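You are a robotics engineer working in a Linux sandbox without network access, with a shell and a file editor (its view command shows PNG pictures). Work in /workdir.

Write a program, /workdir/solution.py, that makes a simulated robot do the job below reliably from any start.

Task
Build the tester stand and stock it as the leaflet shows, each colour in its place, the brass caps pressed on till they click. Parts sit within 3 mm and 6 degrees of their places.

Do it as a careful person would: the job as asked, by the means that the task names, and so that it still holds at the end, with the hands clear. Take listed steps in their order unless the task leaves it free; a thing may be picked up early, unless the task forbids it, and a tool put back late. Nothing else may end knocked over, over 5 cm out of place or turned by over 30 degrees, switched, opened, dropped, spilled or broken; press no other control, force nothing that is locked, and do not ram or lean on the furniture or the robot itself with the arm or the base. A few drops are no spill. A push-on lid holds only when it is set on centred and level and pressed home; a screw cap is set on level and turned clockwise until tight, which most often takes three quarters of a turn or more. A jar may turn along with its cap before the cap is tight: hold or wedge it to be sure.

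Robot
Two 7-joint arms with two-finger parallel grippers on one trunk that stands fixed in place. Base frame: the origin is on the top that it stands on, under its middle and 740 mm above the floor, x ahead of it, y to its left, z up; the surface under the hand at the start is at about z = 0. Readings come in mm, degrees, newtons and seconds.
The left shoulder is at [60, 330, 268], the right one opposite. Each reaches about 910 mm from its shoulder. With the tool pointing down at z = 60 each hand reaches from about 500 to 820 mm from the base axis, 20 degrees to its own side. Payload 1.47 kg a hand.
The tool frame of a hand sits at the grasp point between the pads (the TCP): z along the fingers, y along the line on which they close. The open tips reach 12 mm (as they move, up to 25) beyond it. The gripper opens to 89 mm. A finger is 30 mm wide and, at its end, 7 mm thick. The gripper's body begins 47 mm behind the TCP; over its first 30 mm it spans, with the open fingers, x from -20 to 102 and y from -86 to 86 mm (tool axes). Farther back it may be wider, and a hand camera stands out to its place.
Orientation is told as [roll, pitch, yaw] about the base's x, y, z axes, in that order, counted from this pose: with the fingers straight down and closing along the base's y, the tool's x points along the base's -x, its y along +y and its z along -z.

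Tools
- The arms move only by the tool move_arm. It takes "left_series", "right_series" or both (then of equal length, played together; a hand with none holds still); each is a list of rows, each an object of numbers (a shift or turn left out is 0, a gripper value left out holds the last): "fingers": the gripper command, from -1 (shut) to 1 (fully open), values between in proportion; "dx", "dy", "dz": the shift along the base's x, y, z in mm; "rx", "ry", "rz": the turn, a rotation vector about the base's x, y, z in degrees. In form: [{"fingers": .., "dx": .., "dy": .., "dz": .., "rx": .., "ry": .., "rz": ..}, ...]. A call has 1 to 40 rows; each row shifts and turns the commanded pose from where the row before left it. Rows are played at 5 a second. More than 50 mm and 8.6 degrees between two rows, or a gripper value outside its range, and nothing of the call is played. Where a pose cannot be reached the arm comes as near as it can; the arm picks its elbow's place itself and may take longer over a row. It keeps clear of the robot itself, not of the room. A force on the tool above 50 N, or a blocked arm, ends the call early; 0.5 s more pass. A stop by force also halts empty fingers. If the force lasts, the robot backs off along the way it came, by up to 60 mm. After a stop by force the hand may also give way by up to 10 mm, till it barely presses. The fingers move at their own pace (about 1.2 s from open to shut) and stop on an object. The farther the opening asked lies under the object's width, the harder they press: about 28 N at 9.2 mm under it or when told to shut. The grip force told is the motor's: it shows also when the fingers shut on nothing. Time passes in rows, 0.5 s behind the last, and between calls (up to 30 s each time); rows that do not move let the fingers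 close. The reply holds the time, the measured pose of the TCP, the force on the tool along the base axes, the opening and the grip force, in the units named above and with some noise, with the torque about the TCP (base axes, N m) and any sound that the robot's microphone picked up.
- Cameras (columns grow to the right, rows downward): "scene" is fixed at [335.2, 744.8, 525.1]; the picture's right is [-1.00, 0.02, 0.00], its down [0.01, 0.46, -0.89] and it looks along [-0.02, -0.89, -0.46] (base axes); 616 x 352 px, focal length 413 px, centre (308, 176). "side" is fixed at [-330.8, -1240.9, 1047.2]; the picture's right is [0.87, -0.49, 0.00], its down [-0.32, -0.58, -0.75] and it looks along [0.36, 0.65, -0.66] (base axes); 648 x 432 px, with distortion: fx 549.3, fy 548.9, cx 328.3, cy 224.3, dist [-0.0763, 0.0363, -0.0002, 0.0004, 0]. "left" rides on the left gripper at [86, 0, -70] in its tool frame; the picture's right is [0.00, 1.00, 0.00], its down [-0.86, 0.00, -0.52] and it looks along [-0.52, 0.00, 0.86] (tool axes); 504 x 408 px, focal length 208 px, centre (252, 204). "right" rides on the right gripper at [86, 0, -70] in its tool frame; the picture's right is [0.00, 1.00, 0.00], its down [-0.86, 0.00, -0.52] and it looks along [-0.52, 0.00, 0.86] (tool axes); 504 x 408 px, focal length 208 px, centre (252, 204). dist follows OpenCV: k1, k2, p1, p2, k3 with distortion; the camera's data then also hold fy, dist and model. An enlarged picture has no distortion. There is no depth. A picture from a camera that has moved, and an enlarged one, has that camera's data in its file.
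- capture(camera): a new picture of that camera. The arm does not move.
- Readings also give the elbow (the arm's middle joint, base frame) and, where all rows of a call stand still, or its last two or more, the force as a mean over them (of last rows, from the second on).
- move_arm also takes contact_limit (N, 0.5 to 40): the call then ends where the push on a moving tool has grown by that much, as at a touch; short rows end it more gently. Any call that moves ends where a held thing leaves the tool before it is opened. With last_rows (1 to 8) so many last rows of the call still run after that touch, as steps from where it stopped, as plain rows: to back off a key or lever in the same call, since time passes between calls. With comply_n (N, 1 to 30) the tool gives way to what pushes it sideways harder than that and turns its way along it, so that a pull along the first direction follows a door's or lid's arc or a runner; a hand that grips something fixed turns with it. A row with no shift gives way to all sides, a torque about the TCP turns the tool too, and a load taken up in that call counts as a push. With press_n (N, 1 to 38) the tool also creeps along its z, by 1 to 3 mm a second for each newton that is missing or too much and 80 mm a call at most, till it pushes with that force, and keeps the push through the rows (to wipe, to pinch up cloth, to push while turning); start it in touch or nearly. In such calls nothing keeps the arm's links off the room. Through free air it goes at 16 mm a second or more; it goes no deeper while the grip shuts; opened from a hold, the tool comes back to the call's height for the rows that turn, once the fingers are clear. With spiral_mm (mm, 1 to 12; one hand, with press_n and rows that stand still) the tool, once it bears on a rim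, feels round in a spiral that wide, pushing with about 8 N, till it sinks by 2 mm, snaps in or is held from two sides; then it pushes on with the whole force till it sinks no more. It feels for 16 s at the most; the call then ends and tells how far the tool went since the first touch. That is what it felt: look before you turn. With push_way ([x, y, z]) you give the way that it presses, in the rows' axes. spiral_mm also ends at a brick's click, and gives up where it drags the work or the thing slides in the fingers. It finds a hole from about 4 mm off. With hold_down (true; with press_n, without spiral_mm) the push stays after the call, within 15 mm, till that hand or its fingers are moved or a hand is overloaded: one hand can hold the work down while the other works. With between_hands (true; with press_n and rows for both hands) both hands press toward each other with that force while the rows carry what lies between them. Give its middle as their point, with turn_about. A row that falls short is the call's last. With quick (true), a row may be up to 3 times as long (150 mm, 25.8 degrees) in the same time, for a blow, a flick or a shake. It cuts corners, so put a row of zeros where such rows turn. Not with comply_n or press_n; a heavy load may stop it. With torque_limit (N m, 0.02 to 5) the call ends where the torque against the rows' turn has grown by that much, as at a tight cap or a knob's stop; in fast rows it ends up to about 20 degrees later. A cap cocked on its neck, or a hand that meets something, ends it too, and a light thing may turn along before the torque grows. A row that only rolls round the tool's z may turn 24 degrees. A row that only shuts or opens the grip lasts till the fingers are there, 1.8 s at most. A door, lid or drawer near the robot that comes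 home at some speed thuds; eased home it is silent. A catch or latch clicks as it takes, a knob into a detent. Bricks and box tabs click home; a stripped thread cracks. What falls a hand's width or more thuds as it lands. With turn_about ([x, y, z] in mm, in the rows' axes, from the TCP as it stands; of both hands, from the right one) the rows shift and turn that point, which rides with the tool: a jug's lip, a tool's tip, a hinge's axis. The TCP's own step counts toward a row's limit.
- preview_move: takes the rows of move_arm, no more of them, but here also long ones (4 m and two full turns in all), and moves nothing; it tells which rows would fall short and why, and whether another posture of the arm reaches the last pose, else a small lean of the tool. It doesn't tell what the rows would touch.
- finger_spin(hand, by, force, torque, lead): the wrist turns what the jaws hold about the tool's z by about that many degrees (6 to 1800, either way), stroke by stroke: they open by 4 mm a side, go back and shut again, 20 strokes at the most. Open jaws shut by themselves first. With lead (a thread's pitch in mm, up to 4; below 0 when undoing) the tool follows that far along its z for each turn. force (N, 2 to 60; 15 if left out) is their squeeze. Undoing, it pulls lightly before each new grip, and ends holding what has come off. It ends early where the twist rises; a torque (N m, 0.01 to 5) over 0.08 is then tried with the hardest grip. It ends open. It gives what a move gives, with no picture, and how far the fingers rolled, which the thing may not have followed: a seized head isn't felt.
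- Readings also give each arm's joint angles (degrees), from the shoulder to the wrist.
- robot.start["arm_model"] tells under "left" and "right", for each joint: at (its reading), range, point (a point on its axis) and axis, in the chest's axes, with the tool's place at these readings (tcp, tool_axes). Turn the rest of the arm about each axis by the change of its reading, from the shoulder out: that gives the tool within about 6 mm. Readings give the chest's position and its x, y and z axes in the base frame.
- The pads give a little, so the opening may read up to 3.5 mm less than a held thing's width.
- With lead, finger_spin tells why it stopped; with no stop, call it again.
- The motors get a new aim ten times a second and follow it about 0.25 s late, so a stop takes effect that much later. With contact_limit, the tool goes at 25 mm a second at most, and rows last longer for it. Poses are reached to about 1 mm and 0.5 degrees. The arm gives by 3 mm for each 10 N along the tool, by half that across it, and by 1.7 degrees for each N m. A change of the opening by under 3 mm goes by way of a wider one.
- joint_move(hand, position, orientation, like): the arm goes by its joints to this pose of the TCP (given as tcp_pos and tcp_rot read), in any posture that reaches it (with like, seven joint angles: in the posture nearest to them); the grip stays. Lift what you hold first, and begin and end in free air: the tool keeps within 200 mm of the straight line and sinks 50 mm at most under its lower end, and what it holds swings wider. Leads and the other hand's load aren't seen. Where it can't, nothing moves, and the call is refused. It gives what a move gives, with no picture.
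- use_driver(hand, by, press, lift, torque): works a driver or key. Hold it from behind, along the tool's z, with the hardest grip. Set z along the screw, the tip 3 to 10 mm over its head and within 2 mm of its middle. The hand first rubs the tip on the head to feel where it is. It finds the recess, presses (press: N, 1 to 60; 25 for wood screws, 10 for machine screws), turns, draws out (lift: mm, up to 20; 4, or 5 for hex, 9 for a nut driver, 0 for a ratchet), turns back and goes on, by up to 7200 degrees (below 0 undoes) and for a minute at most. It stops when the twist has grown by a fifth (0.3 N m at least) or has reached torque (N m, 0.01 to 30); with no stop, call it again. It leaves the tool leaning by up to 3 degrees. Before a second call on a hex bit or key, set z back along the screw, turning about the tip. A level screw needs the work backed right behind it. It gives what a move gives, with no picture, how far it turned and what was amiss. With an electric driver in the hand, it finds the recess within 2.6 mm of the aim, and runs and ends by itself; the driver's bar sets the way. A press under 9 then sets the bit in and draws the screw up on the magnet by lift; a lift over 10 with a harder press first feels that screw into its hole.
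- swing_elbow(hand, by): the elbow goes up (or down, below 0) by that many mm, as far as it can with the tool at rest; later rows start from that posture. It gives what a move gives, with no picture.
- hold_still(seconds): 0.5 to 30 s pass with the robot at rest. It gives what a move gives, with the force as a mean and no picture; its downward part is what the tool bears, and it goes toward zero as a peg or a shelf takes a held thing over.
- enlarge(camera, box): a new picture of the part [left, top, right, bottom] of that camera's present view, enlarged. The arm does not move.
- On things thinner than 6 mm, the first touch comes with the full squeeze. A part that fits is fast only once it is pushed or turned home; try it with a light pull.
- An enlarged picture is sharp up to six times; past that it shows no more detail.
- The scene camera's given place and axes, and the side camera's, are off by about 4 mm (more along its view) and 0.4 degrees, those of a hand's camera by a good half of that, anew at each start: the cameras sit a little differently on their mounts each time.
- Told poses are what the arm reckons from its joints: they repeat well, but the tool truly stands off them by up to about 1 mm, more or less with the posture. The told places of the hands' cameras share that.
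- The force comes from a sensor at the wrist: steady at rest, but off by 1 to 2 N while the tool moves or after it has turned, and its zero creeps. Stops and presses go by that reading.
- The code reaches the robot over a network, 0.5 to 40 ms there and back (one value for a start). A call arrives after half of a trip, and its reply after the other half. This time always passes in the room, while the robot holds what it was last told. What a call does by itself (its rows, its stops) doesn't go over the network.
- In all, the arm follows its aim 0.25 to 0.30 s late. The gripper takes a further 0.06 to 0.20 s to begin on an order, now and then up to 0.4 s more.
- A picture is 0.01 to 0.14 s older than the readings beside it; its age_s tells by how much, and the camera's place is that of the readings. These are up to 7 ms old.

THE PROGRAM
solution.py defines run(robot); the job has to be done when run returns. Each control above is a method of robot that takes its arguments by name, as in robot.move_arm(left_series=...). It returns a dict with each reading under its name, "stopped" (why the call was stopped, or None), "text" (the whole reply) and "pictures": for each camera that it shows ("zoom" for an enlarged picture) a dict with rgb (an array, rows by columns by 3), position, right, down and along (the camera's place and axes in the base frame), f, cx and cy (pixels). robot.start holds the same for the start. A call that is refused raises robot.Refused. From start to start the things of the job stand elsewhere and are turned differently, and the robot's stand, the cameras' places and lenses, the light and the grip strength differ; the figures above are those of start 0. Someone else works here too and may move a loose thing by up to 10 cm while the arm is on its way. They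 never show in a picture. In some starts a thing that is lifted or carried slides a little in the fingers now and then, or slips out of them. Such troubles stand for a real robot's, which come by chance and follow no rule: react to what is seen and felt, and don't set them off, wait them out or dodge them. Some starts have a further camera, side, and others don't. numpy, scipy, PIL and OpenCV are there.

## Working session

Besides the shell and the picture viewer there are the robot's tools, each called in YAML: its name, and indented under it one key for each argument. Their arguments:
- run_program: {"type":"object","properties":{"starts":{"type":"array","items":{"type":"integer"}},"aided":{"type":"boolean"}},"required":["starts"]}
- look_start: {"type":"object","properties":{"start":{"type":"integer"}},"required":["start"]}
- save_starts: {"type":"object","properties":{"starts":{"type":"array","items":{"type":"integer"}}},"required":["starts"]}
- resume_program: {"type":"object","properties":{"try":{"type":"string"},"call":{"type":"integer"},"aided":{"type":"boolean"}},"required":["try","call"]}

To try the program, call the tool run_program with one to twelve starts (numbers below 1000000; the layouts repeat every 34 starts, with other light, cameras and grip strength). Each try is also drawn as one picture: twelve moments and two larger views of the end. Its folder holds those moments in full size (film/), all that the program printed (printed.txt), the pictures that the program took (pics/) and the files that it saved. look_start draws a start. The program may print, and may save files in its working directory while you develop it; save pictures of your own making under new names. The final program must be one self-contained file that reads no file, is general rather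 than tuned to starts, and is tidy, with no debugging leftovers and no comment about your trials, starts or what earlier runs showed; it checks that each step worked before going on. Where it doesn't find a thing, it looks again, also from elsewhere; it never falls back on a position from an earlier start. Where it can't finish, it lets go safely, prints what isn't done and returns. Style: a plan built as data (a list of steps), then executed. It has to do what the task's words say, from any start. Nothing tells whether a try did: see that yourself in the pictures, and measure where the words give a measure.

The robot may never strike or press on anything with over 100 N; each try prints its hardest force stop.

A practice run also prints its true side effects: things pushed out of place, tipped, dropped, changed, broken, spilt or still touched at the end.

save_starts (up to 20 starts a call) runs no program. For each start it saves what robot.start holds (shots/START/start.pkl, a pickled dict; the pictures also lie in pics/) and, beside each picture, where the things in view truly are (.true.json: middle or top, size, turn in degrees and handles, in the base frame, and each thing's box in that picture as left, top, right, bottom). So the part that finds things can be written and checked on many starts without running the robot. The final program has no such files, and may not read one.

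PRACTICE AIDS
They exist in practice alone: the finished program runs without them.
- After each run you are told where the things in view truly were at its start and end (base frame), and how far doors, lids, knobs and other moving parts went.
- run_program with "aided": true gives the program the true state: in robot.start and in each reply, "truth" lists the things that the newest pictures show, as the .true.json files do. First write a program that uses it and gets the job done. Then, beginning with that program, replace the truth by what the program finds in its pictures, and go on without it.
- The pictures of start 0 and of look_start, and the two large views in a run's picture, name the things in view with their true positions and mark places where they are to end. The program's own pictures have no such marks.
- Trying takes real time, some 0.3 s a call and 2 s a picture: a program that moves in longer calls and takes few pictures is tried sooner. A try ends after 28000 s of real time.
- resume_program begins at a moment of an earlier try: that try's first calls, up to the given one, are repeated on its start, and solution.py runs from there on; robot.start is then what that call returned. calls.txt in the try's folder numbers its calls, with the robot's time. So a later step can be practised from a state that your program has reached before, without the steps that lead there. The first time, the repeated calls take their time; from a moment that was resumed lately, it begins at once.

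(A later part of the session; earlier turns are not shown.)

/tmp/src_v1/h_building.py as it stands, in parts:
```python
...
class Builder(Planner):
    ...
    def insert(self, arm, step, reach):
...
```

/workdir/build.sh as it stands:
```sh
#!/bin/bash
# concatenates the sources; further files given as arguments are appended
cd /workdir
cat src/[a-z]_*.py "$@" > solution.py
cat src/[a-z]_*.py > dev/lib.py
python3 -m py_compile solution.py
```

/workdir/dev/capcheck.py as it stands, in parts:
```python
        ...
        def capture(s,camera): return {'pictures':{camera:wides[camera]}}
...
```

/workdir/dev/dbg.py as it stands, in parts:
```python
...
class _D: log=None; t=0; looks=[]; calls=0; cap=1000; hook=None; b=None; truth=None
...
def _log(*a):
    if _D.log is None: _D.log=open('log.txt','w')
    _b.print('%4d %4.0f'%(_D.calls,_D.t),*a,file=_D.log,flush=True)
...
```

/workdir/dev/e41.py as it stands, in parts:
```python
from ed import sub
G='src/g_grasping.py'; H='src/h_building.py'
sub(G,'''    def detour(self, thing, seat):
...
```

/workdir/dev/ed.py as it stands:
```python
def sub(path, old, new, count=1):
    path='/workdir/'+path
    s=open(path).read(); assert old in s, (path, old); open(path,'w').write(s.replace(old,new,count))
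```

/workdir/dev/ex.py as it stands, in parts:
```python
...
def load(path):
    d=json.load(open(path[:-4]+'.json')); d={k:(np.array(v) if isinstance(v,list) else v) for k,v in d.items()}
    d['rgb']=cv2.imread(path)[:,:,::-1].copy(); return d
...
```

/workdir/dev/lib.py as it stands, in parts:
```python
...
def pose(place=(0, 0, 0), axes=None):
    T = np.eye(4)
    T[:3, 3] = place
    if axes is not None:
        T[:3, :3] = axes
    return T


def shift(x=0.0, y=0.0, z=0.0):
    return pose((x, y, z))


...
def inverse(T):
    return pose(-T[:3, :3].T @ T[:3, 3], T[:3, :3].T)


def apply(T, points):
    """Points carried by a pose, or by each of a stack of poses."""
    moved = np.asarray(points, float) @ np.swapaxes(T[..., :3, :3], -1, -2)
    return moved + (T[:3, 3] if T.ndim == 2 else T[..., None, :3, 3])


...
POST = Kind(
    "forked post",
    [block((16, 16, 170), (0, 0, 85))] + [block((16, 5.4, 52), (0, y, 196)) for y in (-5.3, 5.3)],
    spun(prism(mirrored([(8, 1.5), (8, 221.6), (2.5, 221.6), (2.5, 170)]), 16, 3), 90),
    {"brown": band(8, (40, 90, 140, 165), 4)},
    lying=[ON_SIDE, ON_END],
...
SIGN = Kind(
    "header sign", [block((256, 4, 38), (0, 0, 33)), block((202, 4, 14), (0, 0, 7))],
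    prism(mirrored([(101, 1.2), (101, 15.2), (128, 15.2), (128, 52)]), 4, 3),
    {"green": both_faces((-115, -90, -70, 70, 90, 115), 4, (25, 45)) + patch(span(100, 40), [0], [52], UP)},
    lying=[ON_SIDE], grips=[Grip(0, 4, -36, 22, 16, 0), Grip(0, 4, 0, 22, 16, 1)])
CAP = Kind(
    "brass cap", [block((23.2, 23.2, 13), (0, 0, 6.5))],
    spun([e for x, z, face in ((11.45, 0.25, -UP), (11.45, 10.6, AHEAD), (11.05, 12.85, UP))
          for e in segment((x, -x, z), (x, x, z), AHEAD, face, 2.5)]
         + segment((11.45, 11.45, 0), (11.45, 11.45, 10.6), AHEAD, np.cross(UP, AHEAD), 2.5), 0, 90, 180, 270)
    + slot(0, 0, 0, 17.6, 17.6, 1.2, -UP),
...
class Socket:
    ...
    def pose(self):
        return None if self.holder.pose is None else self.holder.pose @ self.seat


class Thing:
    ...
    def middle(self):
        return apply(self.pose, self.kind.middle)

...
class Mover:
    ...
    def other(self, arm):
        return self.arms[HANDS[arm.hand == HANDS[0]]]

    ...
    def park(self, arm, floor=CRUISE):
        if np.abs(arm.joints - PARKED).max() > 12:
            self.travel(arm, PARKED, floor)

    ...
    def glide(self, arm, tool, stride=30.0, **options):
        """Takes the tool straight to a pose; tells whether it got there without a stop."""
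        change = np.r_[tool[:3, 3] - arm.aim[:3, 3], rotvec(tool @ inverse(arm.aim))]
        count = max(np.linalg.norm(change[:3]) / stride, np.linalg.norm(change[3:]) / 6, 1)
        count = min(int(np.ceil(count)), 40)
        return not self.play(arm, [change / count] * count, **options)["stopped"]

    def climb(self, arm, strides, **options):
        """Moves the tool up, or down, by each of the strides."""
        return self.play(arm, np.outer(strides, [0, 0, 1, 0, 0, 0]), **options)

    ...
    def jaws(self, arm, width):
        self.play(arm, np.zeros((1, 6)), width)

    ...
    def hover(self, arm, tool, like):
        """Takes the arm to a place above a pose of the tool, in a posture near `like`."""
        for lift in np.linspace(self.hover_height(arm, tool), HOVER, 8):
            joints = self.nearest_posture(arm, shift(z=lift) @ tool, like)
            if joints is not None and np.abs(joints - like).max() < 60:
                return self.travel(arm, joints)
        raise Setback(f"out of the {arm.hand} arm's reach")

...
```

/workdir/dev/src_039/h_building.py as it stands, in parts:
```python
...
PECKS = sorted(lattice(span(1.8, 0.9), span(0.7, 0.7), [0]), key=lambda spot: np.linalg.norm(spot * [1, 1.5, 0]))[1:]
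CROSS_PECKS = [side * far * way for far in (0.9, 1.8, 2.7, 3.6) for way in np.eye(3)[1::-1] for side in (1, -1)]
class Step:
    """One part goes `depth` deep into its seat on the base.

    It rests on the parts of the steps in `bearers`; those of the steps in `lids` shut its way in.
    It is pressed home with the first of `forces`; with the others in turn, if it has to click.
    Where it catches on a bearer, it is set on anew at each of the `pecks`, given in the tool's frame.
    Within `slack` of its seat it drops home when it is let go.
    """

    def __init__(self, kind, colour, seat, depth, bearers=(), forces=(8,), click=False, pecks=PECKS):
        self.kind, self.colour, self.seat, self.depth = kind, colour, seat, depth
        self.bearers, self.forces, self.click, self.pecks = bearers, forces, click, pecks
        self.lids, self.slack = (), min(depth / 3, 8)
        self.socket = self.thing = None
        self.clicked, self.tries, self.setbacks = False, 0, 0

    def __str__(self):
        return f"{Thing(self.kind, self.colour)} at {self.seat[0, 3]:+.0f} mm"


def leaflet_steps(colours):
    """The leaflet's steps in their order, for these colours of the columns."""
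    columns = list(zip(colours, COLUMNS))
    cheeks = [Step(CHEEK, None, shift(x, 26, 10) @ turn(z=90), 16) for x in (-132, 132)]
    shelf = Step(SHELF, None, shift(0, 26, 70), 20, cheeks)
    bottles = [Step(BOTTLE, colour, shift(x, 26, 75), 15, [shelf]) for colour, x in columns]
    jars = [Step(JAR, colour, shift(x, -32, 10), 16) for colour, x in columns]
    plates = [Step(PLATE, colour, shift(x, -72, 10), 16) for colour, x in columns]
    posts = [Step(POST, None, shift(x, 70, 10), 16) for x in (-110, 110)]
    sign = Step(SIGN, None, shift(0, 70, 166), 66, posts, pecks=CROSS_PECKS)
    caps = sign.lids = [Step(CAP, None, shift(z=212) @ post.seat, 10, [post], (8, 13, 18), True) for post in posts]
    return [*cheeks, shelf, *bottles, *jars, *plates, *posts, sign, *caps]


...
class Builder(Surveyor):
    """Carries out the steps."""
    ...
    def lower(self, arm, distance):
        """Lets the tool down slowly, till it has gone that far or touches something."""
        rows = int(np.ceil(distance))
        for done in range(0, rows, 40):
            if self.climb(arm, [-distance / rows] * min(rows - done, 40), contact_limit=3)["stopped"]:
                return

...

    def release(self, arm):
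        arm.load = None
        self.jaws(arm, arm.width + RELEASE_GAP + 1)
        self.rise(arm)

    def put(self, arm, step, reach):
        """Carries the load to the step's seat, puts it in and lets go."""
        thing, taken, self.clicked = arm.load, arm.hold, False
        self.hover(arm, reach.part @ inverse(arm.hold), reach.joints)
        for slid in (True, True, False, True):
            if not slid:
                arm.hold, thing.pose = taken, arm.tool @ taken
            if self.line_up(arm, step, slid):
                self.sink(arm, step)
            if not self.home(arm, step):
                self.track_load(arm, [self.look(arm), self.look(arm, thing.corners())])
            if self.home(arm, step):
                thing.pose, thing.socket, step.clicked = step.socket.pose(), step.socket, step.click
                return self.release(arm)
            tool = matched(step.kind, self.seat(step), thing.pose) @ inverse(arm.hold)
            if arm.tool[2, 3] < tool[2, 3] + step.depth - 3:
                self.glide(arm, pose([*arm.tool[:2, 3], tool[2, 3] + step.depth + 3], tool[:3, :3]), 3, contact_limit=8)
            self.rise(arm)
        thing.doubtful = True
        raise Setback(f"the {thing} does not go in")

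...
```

View /workdir/m.png

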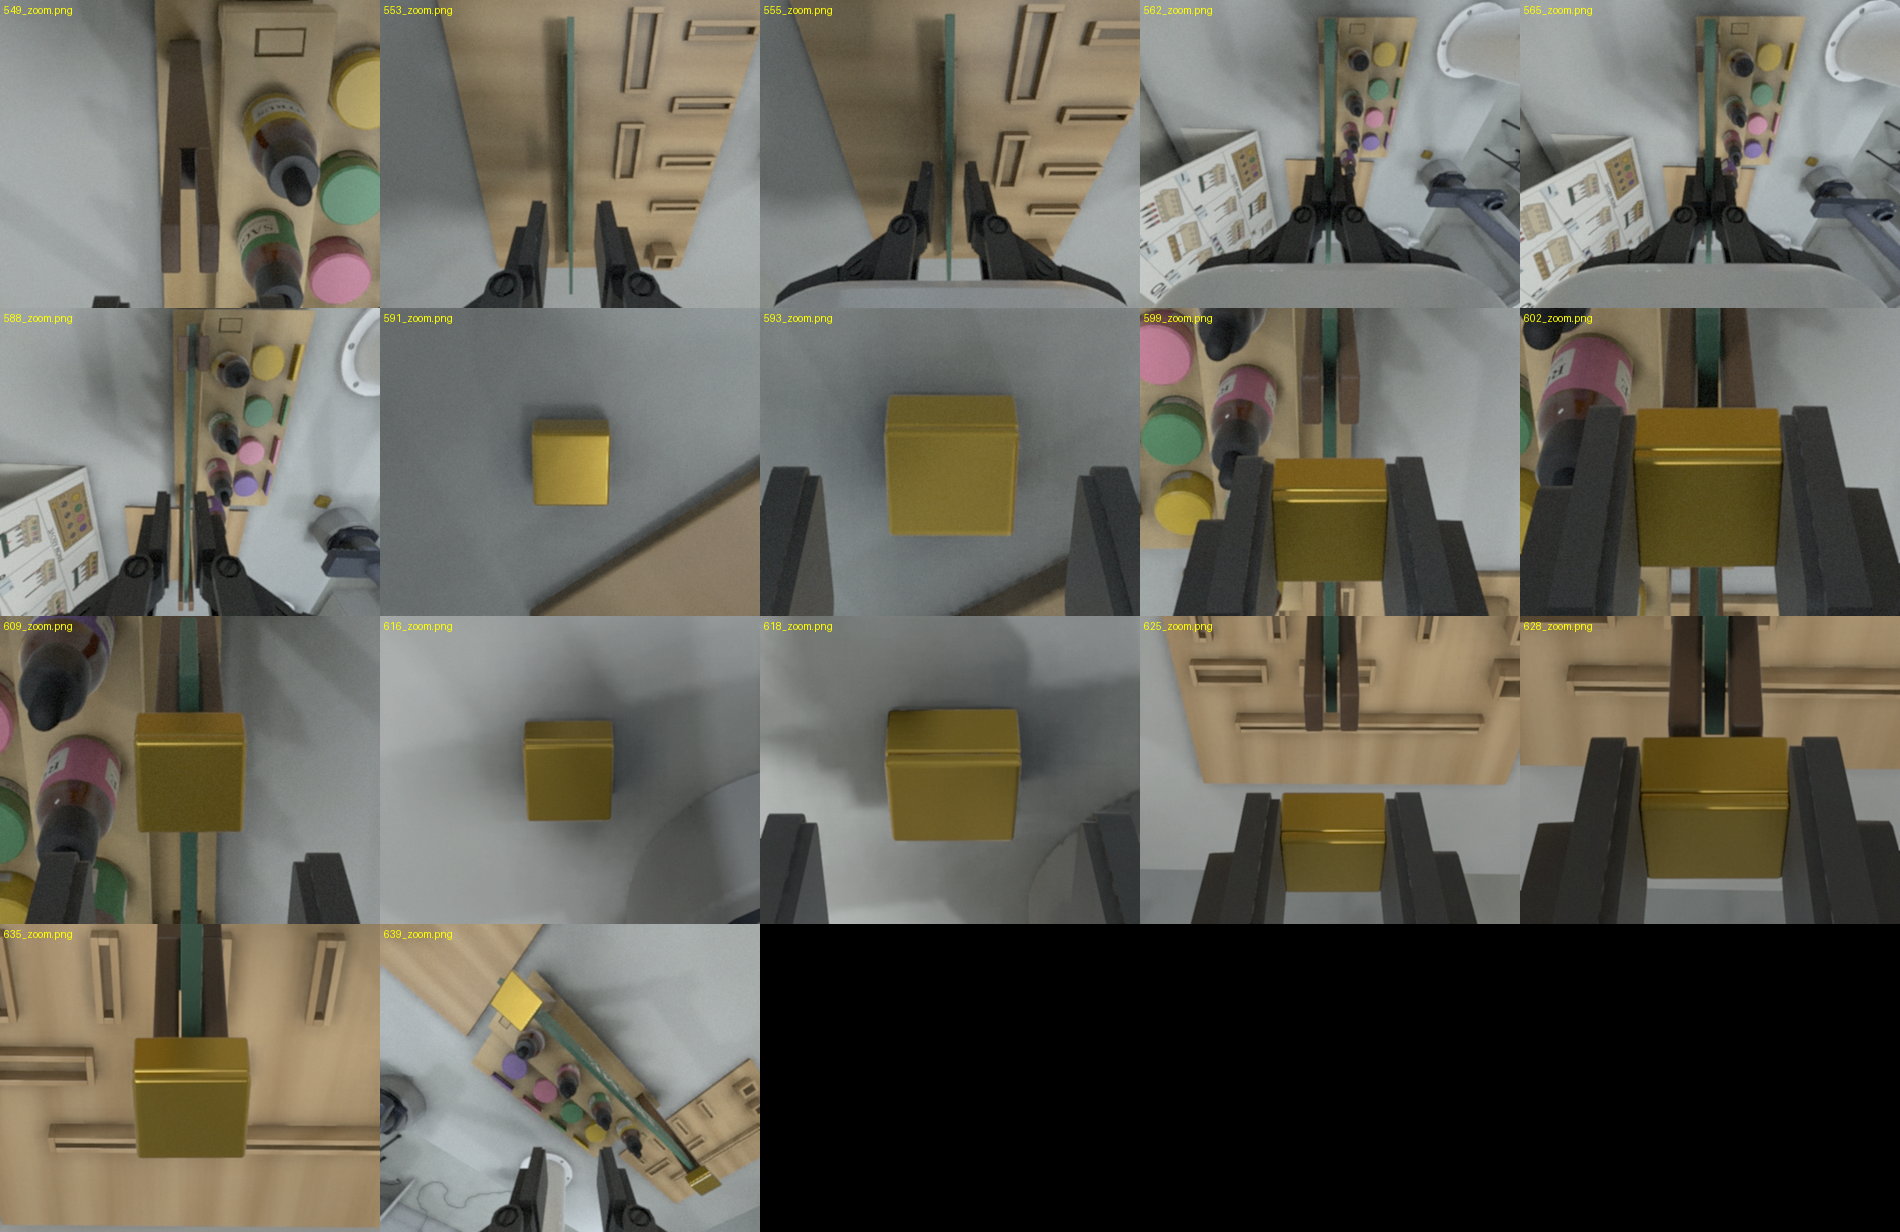

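```bash
cd /workdir && cp -r src dev/src_040 && head -c 700 $(ls shots/*/pics/000_scene.true.json | head -1); echo; python3 - <<'E'
import sys; sys.path.insert(0,'dev')
from ed import sub
f='src/h_building.py'
sub(f,'''    Within `slack` of its seat it drops home when it is let go.
    """

    def __init__(self, kind, colour, seat, depth, bearers=(), forces=(8,), click=False, pecks=PECKS):
        self.kind, self.colour, self.seat, self.depth = kind, colour, seat, depth
''','''    Once home it is lifted by `relief` for a moment, so that bearers that it has tipped stand up again.
    Within `slack` of its seat it drops home when it is let go.
    """

    def __init__(self, kind, colour, seat, depth, bearers=(), forces=(8,), click=False, pecks=PECKS, relief=0):
        self.kind, self.colour, self.seat, self.depth, self.relief = kind, colour, seat, depth, relief
''')
sub(f,"pecks=CROSS_PECKS)","pecks=CROSS_PECKS, relief=3)")
sub(f,'''                thing.pose, thing.socket, step.clicked = step.socket.pose(), step.socket, step.click
''','''                self.relieve(arm, step.relief)
                thing.pose, thing.socket, step.clicked = step.socket.pose(), step.socket, step.click
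''')
sub(f,'''    def release(self, arm):
''','''    def relieve(self, arm, height):
        """Takes the load's weight off its seat for a moment."""
        if height:
            self.climb(arm, [height / 2, height / 2, 0, 0, 0])
            self.lower(arm, height)

    def release(self, arm):
''')
E
cat > dev/lean.py <<'E'

# ---- experiment: leaning posts
def _truth(m, arm, tag):
    got = {}
    for cam in ('scene', arm.hand):
        r = m.robot.capture(camera=cam)
        for k, t in enumerate(r.get('truth') or []):
            if any(w in t['name'] for w in ('post', 'sign', 'cap', 'base')):
                got[t['name'], tuple(np.round(t.get('middle', t.get('top'))))] = t
    out = []
    for (n, _), t in got.items():
        out.append((n.split()[-1], apply(inverse(m.base.pose), np.array(t.get('middle', t.get('top')), float)).round(1).tolist()))
    _log('TRUTH', tag, sorted(o for o in out if o[1][2] > 60 and abs(o[1][1] - 70) < 15 or o[0] == 'base'))
_sv = Builder.survey
def _survey(m):
    steps = _sv(m); _D.steps = steps
    return [s for s in steps if s.kind in (POST, SIGN, CAP)]
Builder.survey = _survey
_rl = Builder.relieve
def _relieve(m, arm, h):
    X = m.base.pose[:3, 0]
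    if arm.load.kind is SIGN:
        _truth(m, arm, 'sign home')
        m.glide(arm, shift(z=5) @ arm.aim, 2); m.glide(arm, shift(*(4 * X)) @ arm.aim, 1)
        m.lower(arm, 5); _truth(m, arm, 'pushed')
        m.glide(arm, shift(*(-4 * X)) @ arm.aim, 1); _truth(m, arm, 'dragged back')
        _rl(m, arm, h); _truth(m, arm, 'relieved')
        _D.sign = (arm, arm.tool, arm.joints)
    if arm.load.kind is CAP:
        _truth(m, arm, 'cap home')
        if _D.steps[-2].clicked or _D.steps[-1].clicked:
            s = np.sign(apply(inverse(m.base.pose), arm.load.middle())[0])
            for d in (4, -4, 9, -5):
                m.glide(arm, shift(*(s * d * X)) @ arm.aim, 1, contact_limit=2); _truth(m, arm, 'cap moved %d F %s' % (s * d, arm.force))
Builder.relieve = _relieve
_wd = Builder.withdraw
def _withdraw(m):
    arm, tool, joints = _D.sign
    _truth(m, arm, 'built')
    m.park(m.other(arm)); m.jaws(arm, 24)
    m.hover(arm, tool, joints); m.glide(arm, tool, 10, contact_limit=4); m.jaws(arm, 0); _truth(m, arm, 'gripped')
    m.climb(arm, [0.8, 0.8, 0, 0, 0]); _truth(m, arm, 'lifted'); m.lower(arm, 1.6); m.release(arm); _truth(m, arm, 'released')
    _wd(m)
Builder.withdraw = _withdraw
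E
./build.sh dev/dbg.py dev/lean.py
```

```text
{"time_s": 0.0, "things": [{"name": "tester stand base", "centre": [292.0, -267.0, 13.0], "size": [300.0, 172.0, 26.0], "yaw": -7.0, "tilt": 0, "foot_top_z": [0.0, 26.0], "box": [260, 152, 376, 192]}, {"name": "shelf cheek", "centre": [235.0, -494.0, 49.0], "size": [12.0, 50.0, 80.0], "yaw": -91.0, "tilt": 0, "foot_top_z": [9.0, 89.0], "box": [326, 116, 342, 138]}, {"name": "forked post", "centre": [455.0, -499.0, 120.0], "size": [16.0, 16.0, 222.0], "yaw": -91.0, "tilt": 0, "foot_top_z": [9.0, 231.0], "box": [259, 70, 268, 135]}, {"name": "shelf cheek", "centre": [320.0, -496.0, 49.0], "size": [12.0, 50.0, 80.0], "yaw": -91.0, "tilt": 0, "foot_top_z": [9.0, 89.0], "box": [299, 116, 315, 138
```

```bash
cd /workdir && sed -i "s/t.get('middle', t.get('top'))/t['centre']/g" dev/lean.py && sed -i "s/round(1).tolist()))/round(1).tolist(), t['tilt']))/" dev/lean.py && sed -i "s/r.get('truth') or \[\]/(lambda v: v['things'] if isinstance(v, dict) else v)(r.get('truth') or [])/" dev/lean.py && grep -n "centre\|truth')" dev/lean.py && grep -rn "truth" dev/*.py | grep -v "dbg.py\|lean.py" | head -5; ./build.sh dev/dbg.py dev/lean.py
```

```text
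7:        for k, t in enumerate((lambda v: v['things'] if isinstance(v, dict) else v)(r.get('truth') or [])):
9:                got[t['name'], tuple(np.round(t['centre']))] = t
12:        out.append((n.split()[-1], apply(inverse(m.base.pose), np.array(t['centre'], float)).round(1).tolist(), t['tilt']))
dev/bench.py:1:"""replays the searches of recorded runs against the truth"""
dev/bench.py:24:def truths(R,v,th):
dev/bench.py:26:    return [np.array(t['centre']) for n in v for t in R.L[n]['truth'] or () if t['name']==nm]
dev/bench.py:36:    tr=[c for c in truths(R,v,th) if all(o.pose is None or np.linalg.norm(o.middle()-c)>10 for o in same)]
dev/exp4.py:17:    tr=[t for t in _D.truth if thing.kind.name.split()[-1] in t['name'] and np.linalg.norm(np.array(t['centre'])-thing.middle())<15]
```

run_program:
  starts: [194,196,1]
  aided: true

```text
start 194: the program ran to its end; ended at 362 s after 246 calls; force stops 0; side effects: none; picture: runs/041_start194/film.png
truly, at the start (base frame, mm): tester stand base middle [263.0, -213.0, 13.0], turned -88.0 degrees; shelf cheek middle [264.0, -501.0, 49.0], turned -89.0 degrees; forked post middle [483.0, -496.0, 120.0], turned -89.0 degrees; shelf cheek middle [348.0, -499.0, 49.0], turned -89.0 degrees; forked post middle [482.0, -441.0, 120.0], turned -89.0 degrees; bottle shelf middle [426.0, -678.0, 17.0], turned 152.0 degrees; header sign middle [370.0, -553.0, 35.0], turned 1.0 degrees; purple serum tester middle [152.0, 131.0, 48.0], turned -133.0 degrees; purple cream tester middle [331.0, 237.0, 20.0], turned -4.0 degrees; purple name plate middle [357.0, -441.0, 26.0], turned -89.0 degrees; pink serum tester middle [252.0, 47.0, 57.0], turned 70.0 degrees; pink cream tester middle [524.0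, -174.0, 20.0], turned -67.0 degrees; pink name plate middle [247.0, -443.0, 26.0], turned -89.0 degrees; green serum tester middle [447.0, -138.0, 48.0], turned -23.0 degrees; green cream tester middle [321.0, 71.0, 29.0], turned 72.0 degrees; green name plate middle [412.0, -439.0, 26.0], turned -89.0 degrees
truly, at the end (base frame, mm): tester stand base middle [263.0, -213.0, 13.0], turned -88.0 degrees; shelf cheek middle [264.0, -501.0, 49.0], turned -89.0 degrees; forked post middle [338.0, -320.0, 121.0], turned 92.0 degrees; shelf cheek middle [348.0, -499.0, 49.0], turned -89.0 degrees; forked post middle [330.0, -100.0, 121.0], turned 92.0 degrees; bottle shelf middle [426.0, -678.0, 17.0], turned 152.0 degrees; header sign middle [334.0, -211.0, 192.0], turned -88.0 degrees; purple serum tester middle [152.0, 131.0, 48.0], turned -133.0 degrees; purple cream tester middle [331.0, 237.0, 20.0], turned -4.0 degrees; purple name plate middle [357.0, -441.0, 26.0], turned -89.0 degrees; pink serum tester middle [252.0, 47.0, 57.0], turned 70.0 degrees; pink cream tester middle [524.0, -174.0, 20.0], turned -67.0 degrees; pink name plate middle [247.0, -443.0, 26.0], turned -89.0 degrees; green serum tester middle [447.0, -138.0, 48.0], turned -23.0 degrees; green cream tester middle [321.0, 71.0, 29.0], turned 72.0 degrees; green name plate middle [412.0, -439.0, 26.0], turned -89.0 degrees
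145 brass cap at -110 mm: the purple serum bottle is not where it was
180 brass cap at +110 mm: the hand does not get down to the brass cap
246 The stand is built and stocked.

start 196: the program ran to its end; ended at 331 s after 232 calls; force stops 0; side effects: none; picture: runs/041_start196/film.png
truly, at the start (base frame, mm): tester stand base middle [280.0, -220.0, 13.0], turned -90.0 degrees; shelf cheek middle [246.0, -500.0, 49.0], turned -89.0 degrees; forked post middle [466.0, -494.0, 120.0], turned -89.0 degrees; shelf cheek middle [331.0, -498.0, 49.0], turned -89.0 degrees; forked post middle [465.0, -439.0, 120.0], turned -89.0 degrees; bottle shelf middle [348.0, -644.0, 19.0], turned -175.0 degrees; header sign middle [352.0, -552.0, 35.0], turned 1.0 degrees; purple serum tester middle [428.0, -137.0, 48.0], turned 52.0 degrees; purple cream tester middle [127.0, 157.0, 20.0], turned -46.0 degrees; purple name plate middle [340.0, -439.0, 26.0], turned -89.0 degrees; pink serum tester middle [267.0, 267.0, 48.0], turned 174.0 degrees; pink cream tester middle [255.0, 105.0, 29.0], turned 55.0 degrees; pink name plate middle [230.0, -442.0, 26.0], turned -89.0 degrees; green serum tester middle [79.0, 47.0, 48.0], turned -174.0 degrees; green cream tester middle [433.0, 152.0, 29.0], turned -165.0 degrees; green name plate middle [395.0, -438.0, 26.0], turned -89.0 degrees
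truly, at the end (base frame, mm): tester stand base middle [280.0, -220.0, 13.0], turned -90.0 degrees; shelf cheek middle [246.0, -500.0, 49.0], turned -89.0 degrees; forked post middle [350.0, -330.0, 121.0], turned -90.0 degrees; shelf cheek middle [331.0, -498.0, 49.0], turned -89.0 degrees; forked post middle [350.0, -110.0, 121.0], turned -90.0 degrees; bottle shelf middle [348.0, -644.0, 19.0], turned -175.0 degrees; header sign middle [351.0, -220.0, 192.0], turned -90.0 degrees; purple serum tester middle [428.0, -137.0, 48.0], turned 52.0 degrees; purple cream tester middle [127.0, 157.0, 20.0], turned -46.0 degrees; purple name plate middle [340.0, -439.0, 26.0], turned -89.0 degrees; pink serum tester middle [267.0, 267.0, 48.0], turned 174.0 degrees; pink cream tester middle [255.0, 105.0, 29.0], turned 55.0 degrees; pink name plate middle [230.0, -442.0, 26.0], turned -89.0 degrees; green serum tester middle [79.0, 47.0, 48.0], turned -174.0 degrees; green cream tester middle [433.0, 152.0, 29.0], turned -165.0 degrees; green name plate middle [395.0, -438.0, 26.0], turned -89.0 degrees
232 The stand is built and stocked.

start 1: the program ran to its end; ended at 321 s after 221 calls; force stops 0; side effects: none; picture: runs/041_start1/film.png
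truly, at the start (base frame, mm): tester stand base middle [280.0, -220.0, 13.0], turned -90.0 degrees; shelf cheek middle [240.0, -495.0, 49.0], turned -90.0 degrees; forked post middle [460.0, -495.0, 120.0], turned -90.0 degrees; shelf cheek middle [325.0, -495.0, 49.0], turned -90.0 degrees; forked post middle [460.0, -440.0, 120.0], turned -90.0 degrees; bottle shelf middle [402.0, -681.0, 16.0], turned 14.0 degrees; header sign middle [345.0, -550.0, 35.0], turned 0.0 degrees; purple serum tester middle [117.0, 65.0, 48.0], turned -59.0 degrees; purple cream tester middle [142.0, -38.0, 20.0], turned 125.0 degrees; purple name plate middle [335.0, -437.0, 26.0], turned -90.0 degrees; pink serum tester middle [330.0, 288.0, 48.0], turned -73.0 degrees; pink cream tester middle [406.0, -26.0, 29.0], turned -19.0 degrees; pink name plate middle [225.0, -437.0, 26.0], turned -90.0 degrees; green serum tester middle [66.0, -88.0, 48.0], turned 1.0 degrees; green cream tester middle [347.0, 157.0, 29.0], turned -104.0 degrees; green name plate middle [390.0, -437.0, 26.0], turned -90.0 degrees
truly, at the end (base frame, mm): tester stand base middle [280.0, -220.0, 13.0], turned -90.0 degrees; shelf cheek middle [240.0, -495.0, 49.0], turned -90.0 degrees; forked post middle [350.0, -330.0, 121.0], turned 90.0 degrees; shelf cheek middle [325.0, -495.0, 49.0], turned -90.0 degrees; forked post middle [350.0, -110.0, 121.0], turned -90.0 degrees; bottle shelf middle [402.0, -681.0, 16.0], turned 14.0 degrees; header sign middle [351.0, -220.0, 192.0], turned -90.0 degrees; purple serum tester middle [117.0, 65.0, 48.0], turned -59.0 degrees; purple cream tester middle [142.0, -38.0, 20.0], turned 125.0 degrees; purple name plate middle [335.0, -437.0, 26.0], turned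 -90.0 degrees; pink serum tester middle [330.0, 288.0, 48.0], turned -73.0 degrees; pink cream tester middle [406.0, -26.0, 29.0], turned -19.0 degrees; pink name plate middle [225.0, -437.0, 26.0], turned -90.0 degrees; green serum tester middle [66.0, -88.0, 48.0], turned 1.0 degrees; green cream tester middle [347.0, 157.0, 29.0], turned -104.0 degrees; green name plate middle [390.0, -437.0, 26.0], turned -90.0 degrees
221 The stand is built and stocked.
```

```bash
cd /workdir; ls runs | tail -8; grep TRUTH runs/041_start*/log.txt | cut -c1-260 | head -80
```

```text
040_start196
040_start197
040_start199
040_start200
040_start201
041_start1
041_start194
041_start196
runs/041_start1/log.txt: 115  207 TRUTH sign home [('base', [-0.4, 0.7, 12.9], 0), ('post', [-110.4, 70.7, 120.9], 0), ('post', [108.6, 70.8, 120.9], 0), ('sign', [-0.4, 70.7, 191.9], 0)]
runs/041_start1/log.txt: 120  211 TRUTH pushed [('base', [-0.4, 0.7, 12.9], 0), ('post', [-110.4, 70.7, 120.9], 0), ('post', [111.6, 70.8, 120.9], 1), ('sign', [4.6, 71.8, 191.9], 0)]
runs/041_start1/log.txt: 123  213 TRUTH dragged back [('base', [-0.4, 0.7, 12.9], 0), ('post', [-113.4, 70.7, 120.9], 2), ('post', [109.6, 70.8, 120.9], 0), ('sign', [-0.4, 71.7, 191.9], 0)]
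runs/041_start1/log.txt: 127  216 TRUTH relieved [('base', [-0.4, 0.7, 12.9], 0), ('post', [-110.4, 70.7, 120.9], 0), ('post', [109.6, 71.8, 120.9], 0), ('sign', [-0.4, 71.7, 191.9], 0)]
runs/041_start1/log.txt: 154  249 TRUTH cap home [('base', [0.5, 0.2, 13.0], 0), ('post', [-109.5, 71.3, 121.0], 0), ('post', [109.5, 70.2, 121.0], 0), ('sign', [0.5, 71.2, 192.0], 0)]
runs/041_start1/log.txt: 179  281 TRUTH cap home [('base', [0.0, 0.3, 13.1], 0), ('post', [-109.9, 70.3, 121.2], 0), ('post', [110.1, 70.3, 121.0], 0), ('sign', [0.2, 71.3, 192.1], 0)]
runs/041_start1/log.txt: 182  283 TRUTH cap moved 4 F [-0.2  1.5  0.3] [('base', [0.0, 0.3, 13.1], 0), ('post', [-108.9, 70.3, 121.2], 1), ('post', [112.1, 70.3, 121.0], 1), ('sign', [3.2, 71.3, 192.1], 0)]
runs/041_start1/log.txt: 185  284 TRUTH cap moved -4 F [ 0.1 -0.4  0.3] [('base', [0.0, 0.3, 13.1], 0), ('post', [-109.9, 70.3, 121.2], 0), ('post', [110.1, 70.3, 121.0], 0), ('sign', [0.2, 71.3, 192.1], 0)]
runs/041_start1/log.txt: 188  286 TRUTH cap moved 9 F [ 0.1  0.9 -0.1] [('base', [0.0, 0.3, 13.1], 0), ('post', [-108.9, 70.3, 121.2], 0), ('post', [111.1, 70.3, 121.0], 0), ('sign', [2.2, 71.3, 192.1], 0)]
runs/041_start1/log.txt: 191  287 TRUTH cap moved -5 F [-0.1 -1.5  0.3] [('base', [0.0, 0.3, 13.1], 0), ('post', [-110.9, 70.3, 121.2], 1), ('post', [109.1, 70.3, 121.0], 1), ('sign', [-0.8, 71.3, 192.1], 0)]
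runs/041_start1/log.txt: 206  304 TRUTH built [('base', [-0.1, 0.1, 13.2], 0), ('post', [-110.0, 70.1, 121.2], 0), ('post', [110.0, 70.2, 121.1], 0), ('sign', [-0.0, 71.2, 192.1], 0)]
runs/041_start1/log.txt: 212  312 TRUTH gripped [('base', [-0.1, 0.1, 13.2], 0), ('post', [-110.0, 71.1, 121.2], 0), ('post', [110.0, 71.2, 121.1], 0), ('sign', [-0.0, 71.2, 192.1], 0)]
runs/041_start1/log.txt: 215  314 TRUTH lifted [('base', [-0.1, 0.1, 13.2], 0), ('post', [-110.0, 71.1, 121.2], 0), ('post', [110.0, 71.2, 121.1], 0), ('sign', [-0.0, 71.2, 194.1], 0)]
runs/041_start1/log.txt: 220  318 TRUTH released [('base', [-0.1, 0.1, 13.2], 0), ('post', [-110.0, 70.1, 121.2], 0), ('post', [110.0, 70.2, 121.1], 0), ('sign', [-0.0, 71.2, 192.1], 0)]
runs/041_start194/log.txt: 127  219 TRUTH sign home [('base', [-0.6, -0.7, 12.7], 0), ('post', [-110.8, 71.4, 120.9], 1), ('post', [111.3, 71.2, 120.6], 1), ('sign', [1.4, 72.2, 191.8], 0)]
runs/041_start194/log.txt: 132  223 TRUTH pushed [('base', [-0.6, -0.7, 12.7], 0), ('post', [-110.8, 71.4, 120.9], 1), ('post', [112.3, 72.1, 120.6], 2), ('sign', [4.4, 73.1, 191.8], 0)]
runs/041_start194/log.txt: 135  224 TRUTH dragged back [('base', [-0.6, -0.7, 12.7], 0), ('post', [-111.8, 71.4, 120.9], 1), ('post', [109.3, 71.2, 120.6], 1), ('sign', [0.4, 73.2, 191.8], 0)]
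runs/041_start194/log.txt: 139  227 TRUTH relieved [('base', [-0.6, -0.7, 12.7], 0), ('post', [-110.8, 71.4, 120.9], 1), ('post', [109.3, 71.2, 120.6], 1), ('sign', [1.4, 72.2, 191.8], 0)]
runs/041_start194/log.txt: 169  271 TRUTH cap home [('base', [0.2, -0.6, 12.4], 0), ('post', [-111.4, 70.3, 120.5], 0), ('post', [109.8, 70.6, 120.4], 0), ('sign', [0.7, 70.4, 191.5], 0)]
runs/041_start194/log.txt: 203  318 TRUTH cap home [('base', [0.6, -0.8, 12.6], 0), ('post', [-109.9, 70.1, 120.7], 0), ('post', [110.3, 70.2, 120.7], 0), ('sign', [2.2, 70.0, 191.7], 0)]
runs/041_start194/log.txt: 206  319 TRUTH cap moved 4 F [-0.2  0.5  0.9] [('base', [0.6, -0.8, 12.6], 0), ('post', [-108.9, 70.1, 120.7], 1), ('post', [112.3, 70.1, 120.7], 1), ('sign', [4.2, 70.0, 191.7], 0)]
runs/041_start194/log.txt: 209  321 TRUTH cap moved -4 F [ 0.1 -0.9  0.5] [('base', [0.6, -0.8, 12.6], 0), ('post', [-110.9, 70.2, 120.7], 0), ('post', [110.3, 70.2, 120.7], 0), ('sign', [1.2, 70.1, 191.7], 0)]
runs/041_start194/log.txt: 212  323 TRUTH cap moved 9 F [0.5 0.9 0.5] [('base', [0.6, -0.8, 12.6], 0), ('post', [-107.9, 70.0, 120.7], 1), ('post', [112.3, 70.1, 120.7], 1), ('sign', [4.2, 70.0, 191.7], 0)]
runs/041_start194/log.txt: 215  324 TRUTH cap moved -5 F [ 0.1 -0.4  0.7] [('base', [0.6, -0.8, 12.6], 0), ('post', [-110.9, 70.2, 120.7], 0), ('post', [110.3, 70.2, 120.7], 0), ('sign', [0.2, 70.1, 191.7], 0)]
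runs/041_start194/log.txt: 231  345 TRUTH built [('base', [0.9, -0.7, 12.5], 0), ('post', [-109.7, 70.3, 120.5], 0), ('post', [110.5, 70.3, 120.6], 0), ('sign', [1.4, 70.3, 191.6], 0)]
runs/041_start194/log.txt: 237  354 TRUTH gripped [('base', [0.9, -0.7, 12.5], 0), ('post', [-109.6, 71.3, 120.5], 1), ('post', [110.5, 71.3, 120.6], 1), ('sign', [1.5, 73.3, 191.6], 0)]
runs/041_start194/log.txt: 240  355 TRUTH lifted [('base', [0.9, -0.7, 12.5], 0), ('post', [-109.6, 71.3, 120.5], 1), ('post', [110.5, 71.3, 120.6], 1), ('sign', [1.5, 73.3, 192.6], 0)]
runs/041_start194/log.txt: 245  359 TRUTH released [('base', [0.9, -0.7, 12.5], 0), ('post', [-109.7, 70.3, 120.5], 0), ('post', [110.5, 70.3, 120.6], 0), ('sign', [1.4, 70.3, 191.6], 0)]
runs/041_start196/log.txt: 125  208 TRUTH sign home [('base', [-1.2, 0.2, 12.9], 0), ('post', [-112.2, 71.9, 121.0], 1), ('post', [108.8, 72.5, 120.7], 1), ('sign', [-1.1, 73.2, 191.9], 0)]
runs/041_start196/log.txt: 130  212 TRUTH pushed [('base', [-1.2, 0.2, 12.9], 0), ('post', [-111.2, 72.9, 121.0], 1), ('post', [110.8, 72.6, 120.7], 1), ('sign', [2.9, 74.2, 191.9], 0)]
runs/041_start196/log.txt: 133  214 TRUTH dragged back [('base', [-1.2, 0.2, 12.9], 0), ('post', [-113.2, 72.9, 121.0], 2), ('post', [107.8, 72.5, 120.7], 1), ('sign', [-2.1, 74.2, 191.9], 0)]
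runs/041_start196/log.txt: 137  217 TRUTH relieved [('base', [-1.2, 0.2, 12.9], 0), ('post', [-111.2, 71.9, 121.0], 1), ('post', [108.8, 71.5, 120.7], 1), ('sign', [-2.1, 73.2, 191.9], 0)]
runs/041_start196/log.txt: 161  250 TRUTH cap home [('base', [-0.3, -0.4, 12.9], 0), ('post', [-111.3, 70.4, 120.9], 0), ('post', [109.7, 69.7, 120.8], 0), ('sign', [-1.3, 70.6, 191.9], 0)]
runs/041_start196/log.txt: 188  285 TRUTH cap home [('base', [0.0, -0.1, 12.7], 0), ('post', [-109.9, 70.0, 120.7], 0), ('post', [110.1, 69.7, 120.8], 0), ('sign', [-0.9, 70.8, 191.7], 0)]
runs/041_start196/log.txt: 191  287 TRUTH cap moved 4 F [0.1 0.4 0.6] [('base', [0.0, -0.1, 12.7], 0), ('post', [-107.9, 70.0, 120.7], 1), ('post', [112.1, 69.7, 120.8], 1), ('sign', [2.1, 69.8, 191.7], 0)]
runs/041_start196/log.txt: 194  289 TRUTH cap moved -4 F [-0.1 -0.6  0.7] [('base', [0.0, -0.1, 12.7], 0), ('post', [-109.9, 70.0, 120.7], 0), ('post', [110.1, 69.7, 120.8], 0), ('sign', [-0.9, 70.8, 191.7], 0)]
runs/041_start196/log.txt: 197  291 TRUTH cap moved 9 F [0.  0.2 0.4] [('base', [0.0, -0.1, 12.7], 0), ('post', [-107.9, 70.0, 120.7], 1), ('post', [113.1, 69.7, 120.8], 1), ('sign', [3.1, 69.8, 191.7], 0)]
runs/041_start196/log.txt: 200  292 TRUTH cap moved -5 F [0.2 0.2 1.3] [('base', [0.0, -0.1, 12.7], 0), ('post', [-108.9, 70.0, 120.7], 0), ('post', [111.1, 69.7, 120.8], 1), ('sign', [0.1, 70.8, 191.7], 0)]
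runs/041_start196/log.txt: 217  314 TRUTH built [('base', [0.1, -0.2, 12.7], 0), ('post', [-110.1, 69.9, 120.6], 0), ('post', [109.9, 69.9, 120.8], 0), ('sign', [-1.1, 70.9, 191.7], 0)]
runs/041_start196/log.txt: 223  322 TRUTH gripped [('base', [0.1, -0.2, 12.7], 0), ('post', [-110.1, 71.9, 120.6], 1), ('post', [109.9, 70.9, 120.8], 1), ('sign', [-1.1, 72.9, 191.7], 0)]
runs/041_start196/log.txt: 226  324 TRUTH lifted [('base', [0.1, -0.2, 12.7], 0), ('post', [-110.1, 72.9, 120.6], 1), ('post', [109.9, 71.9, 120.8], 1), ('sign', [-0.1, 73.9, 192.7], 0)]
runs/041_start196/log.txt: 231  328 TRUTH released [('base', [0.1, -0.2, 12.7], 0), ('post', [-110.1, 69.9, 120.6], 0), ('post', [109.9, 69.9, 120.8], 0), ('sign', [-0.1, 70.9, 191.7], 0)]
```

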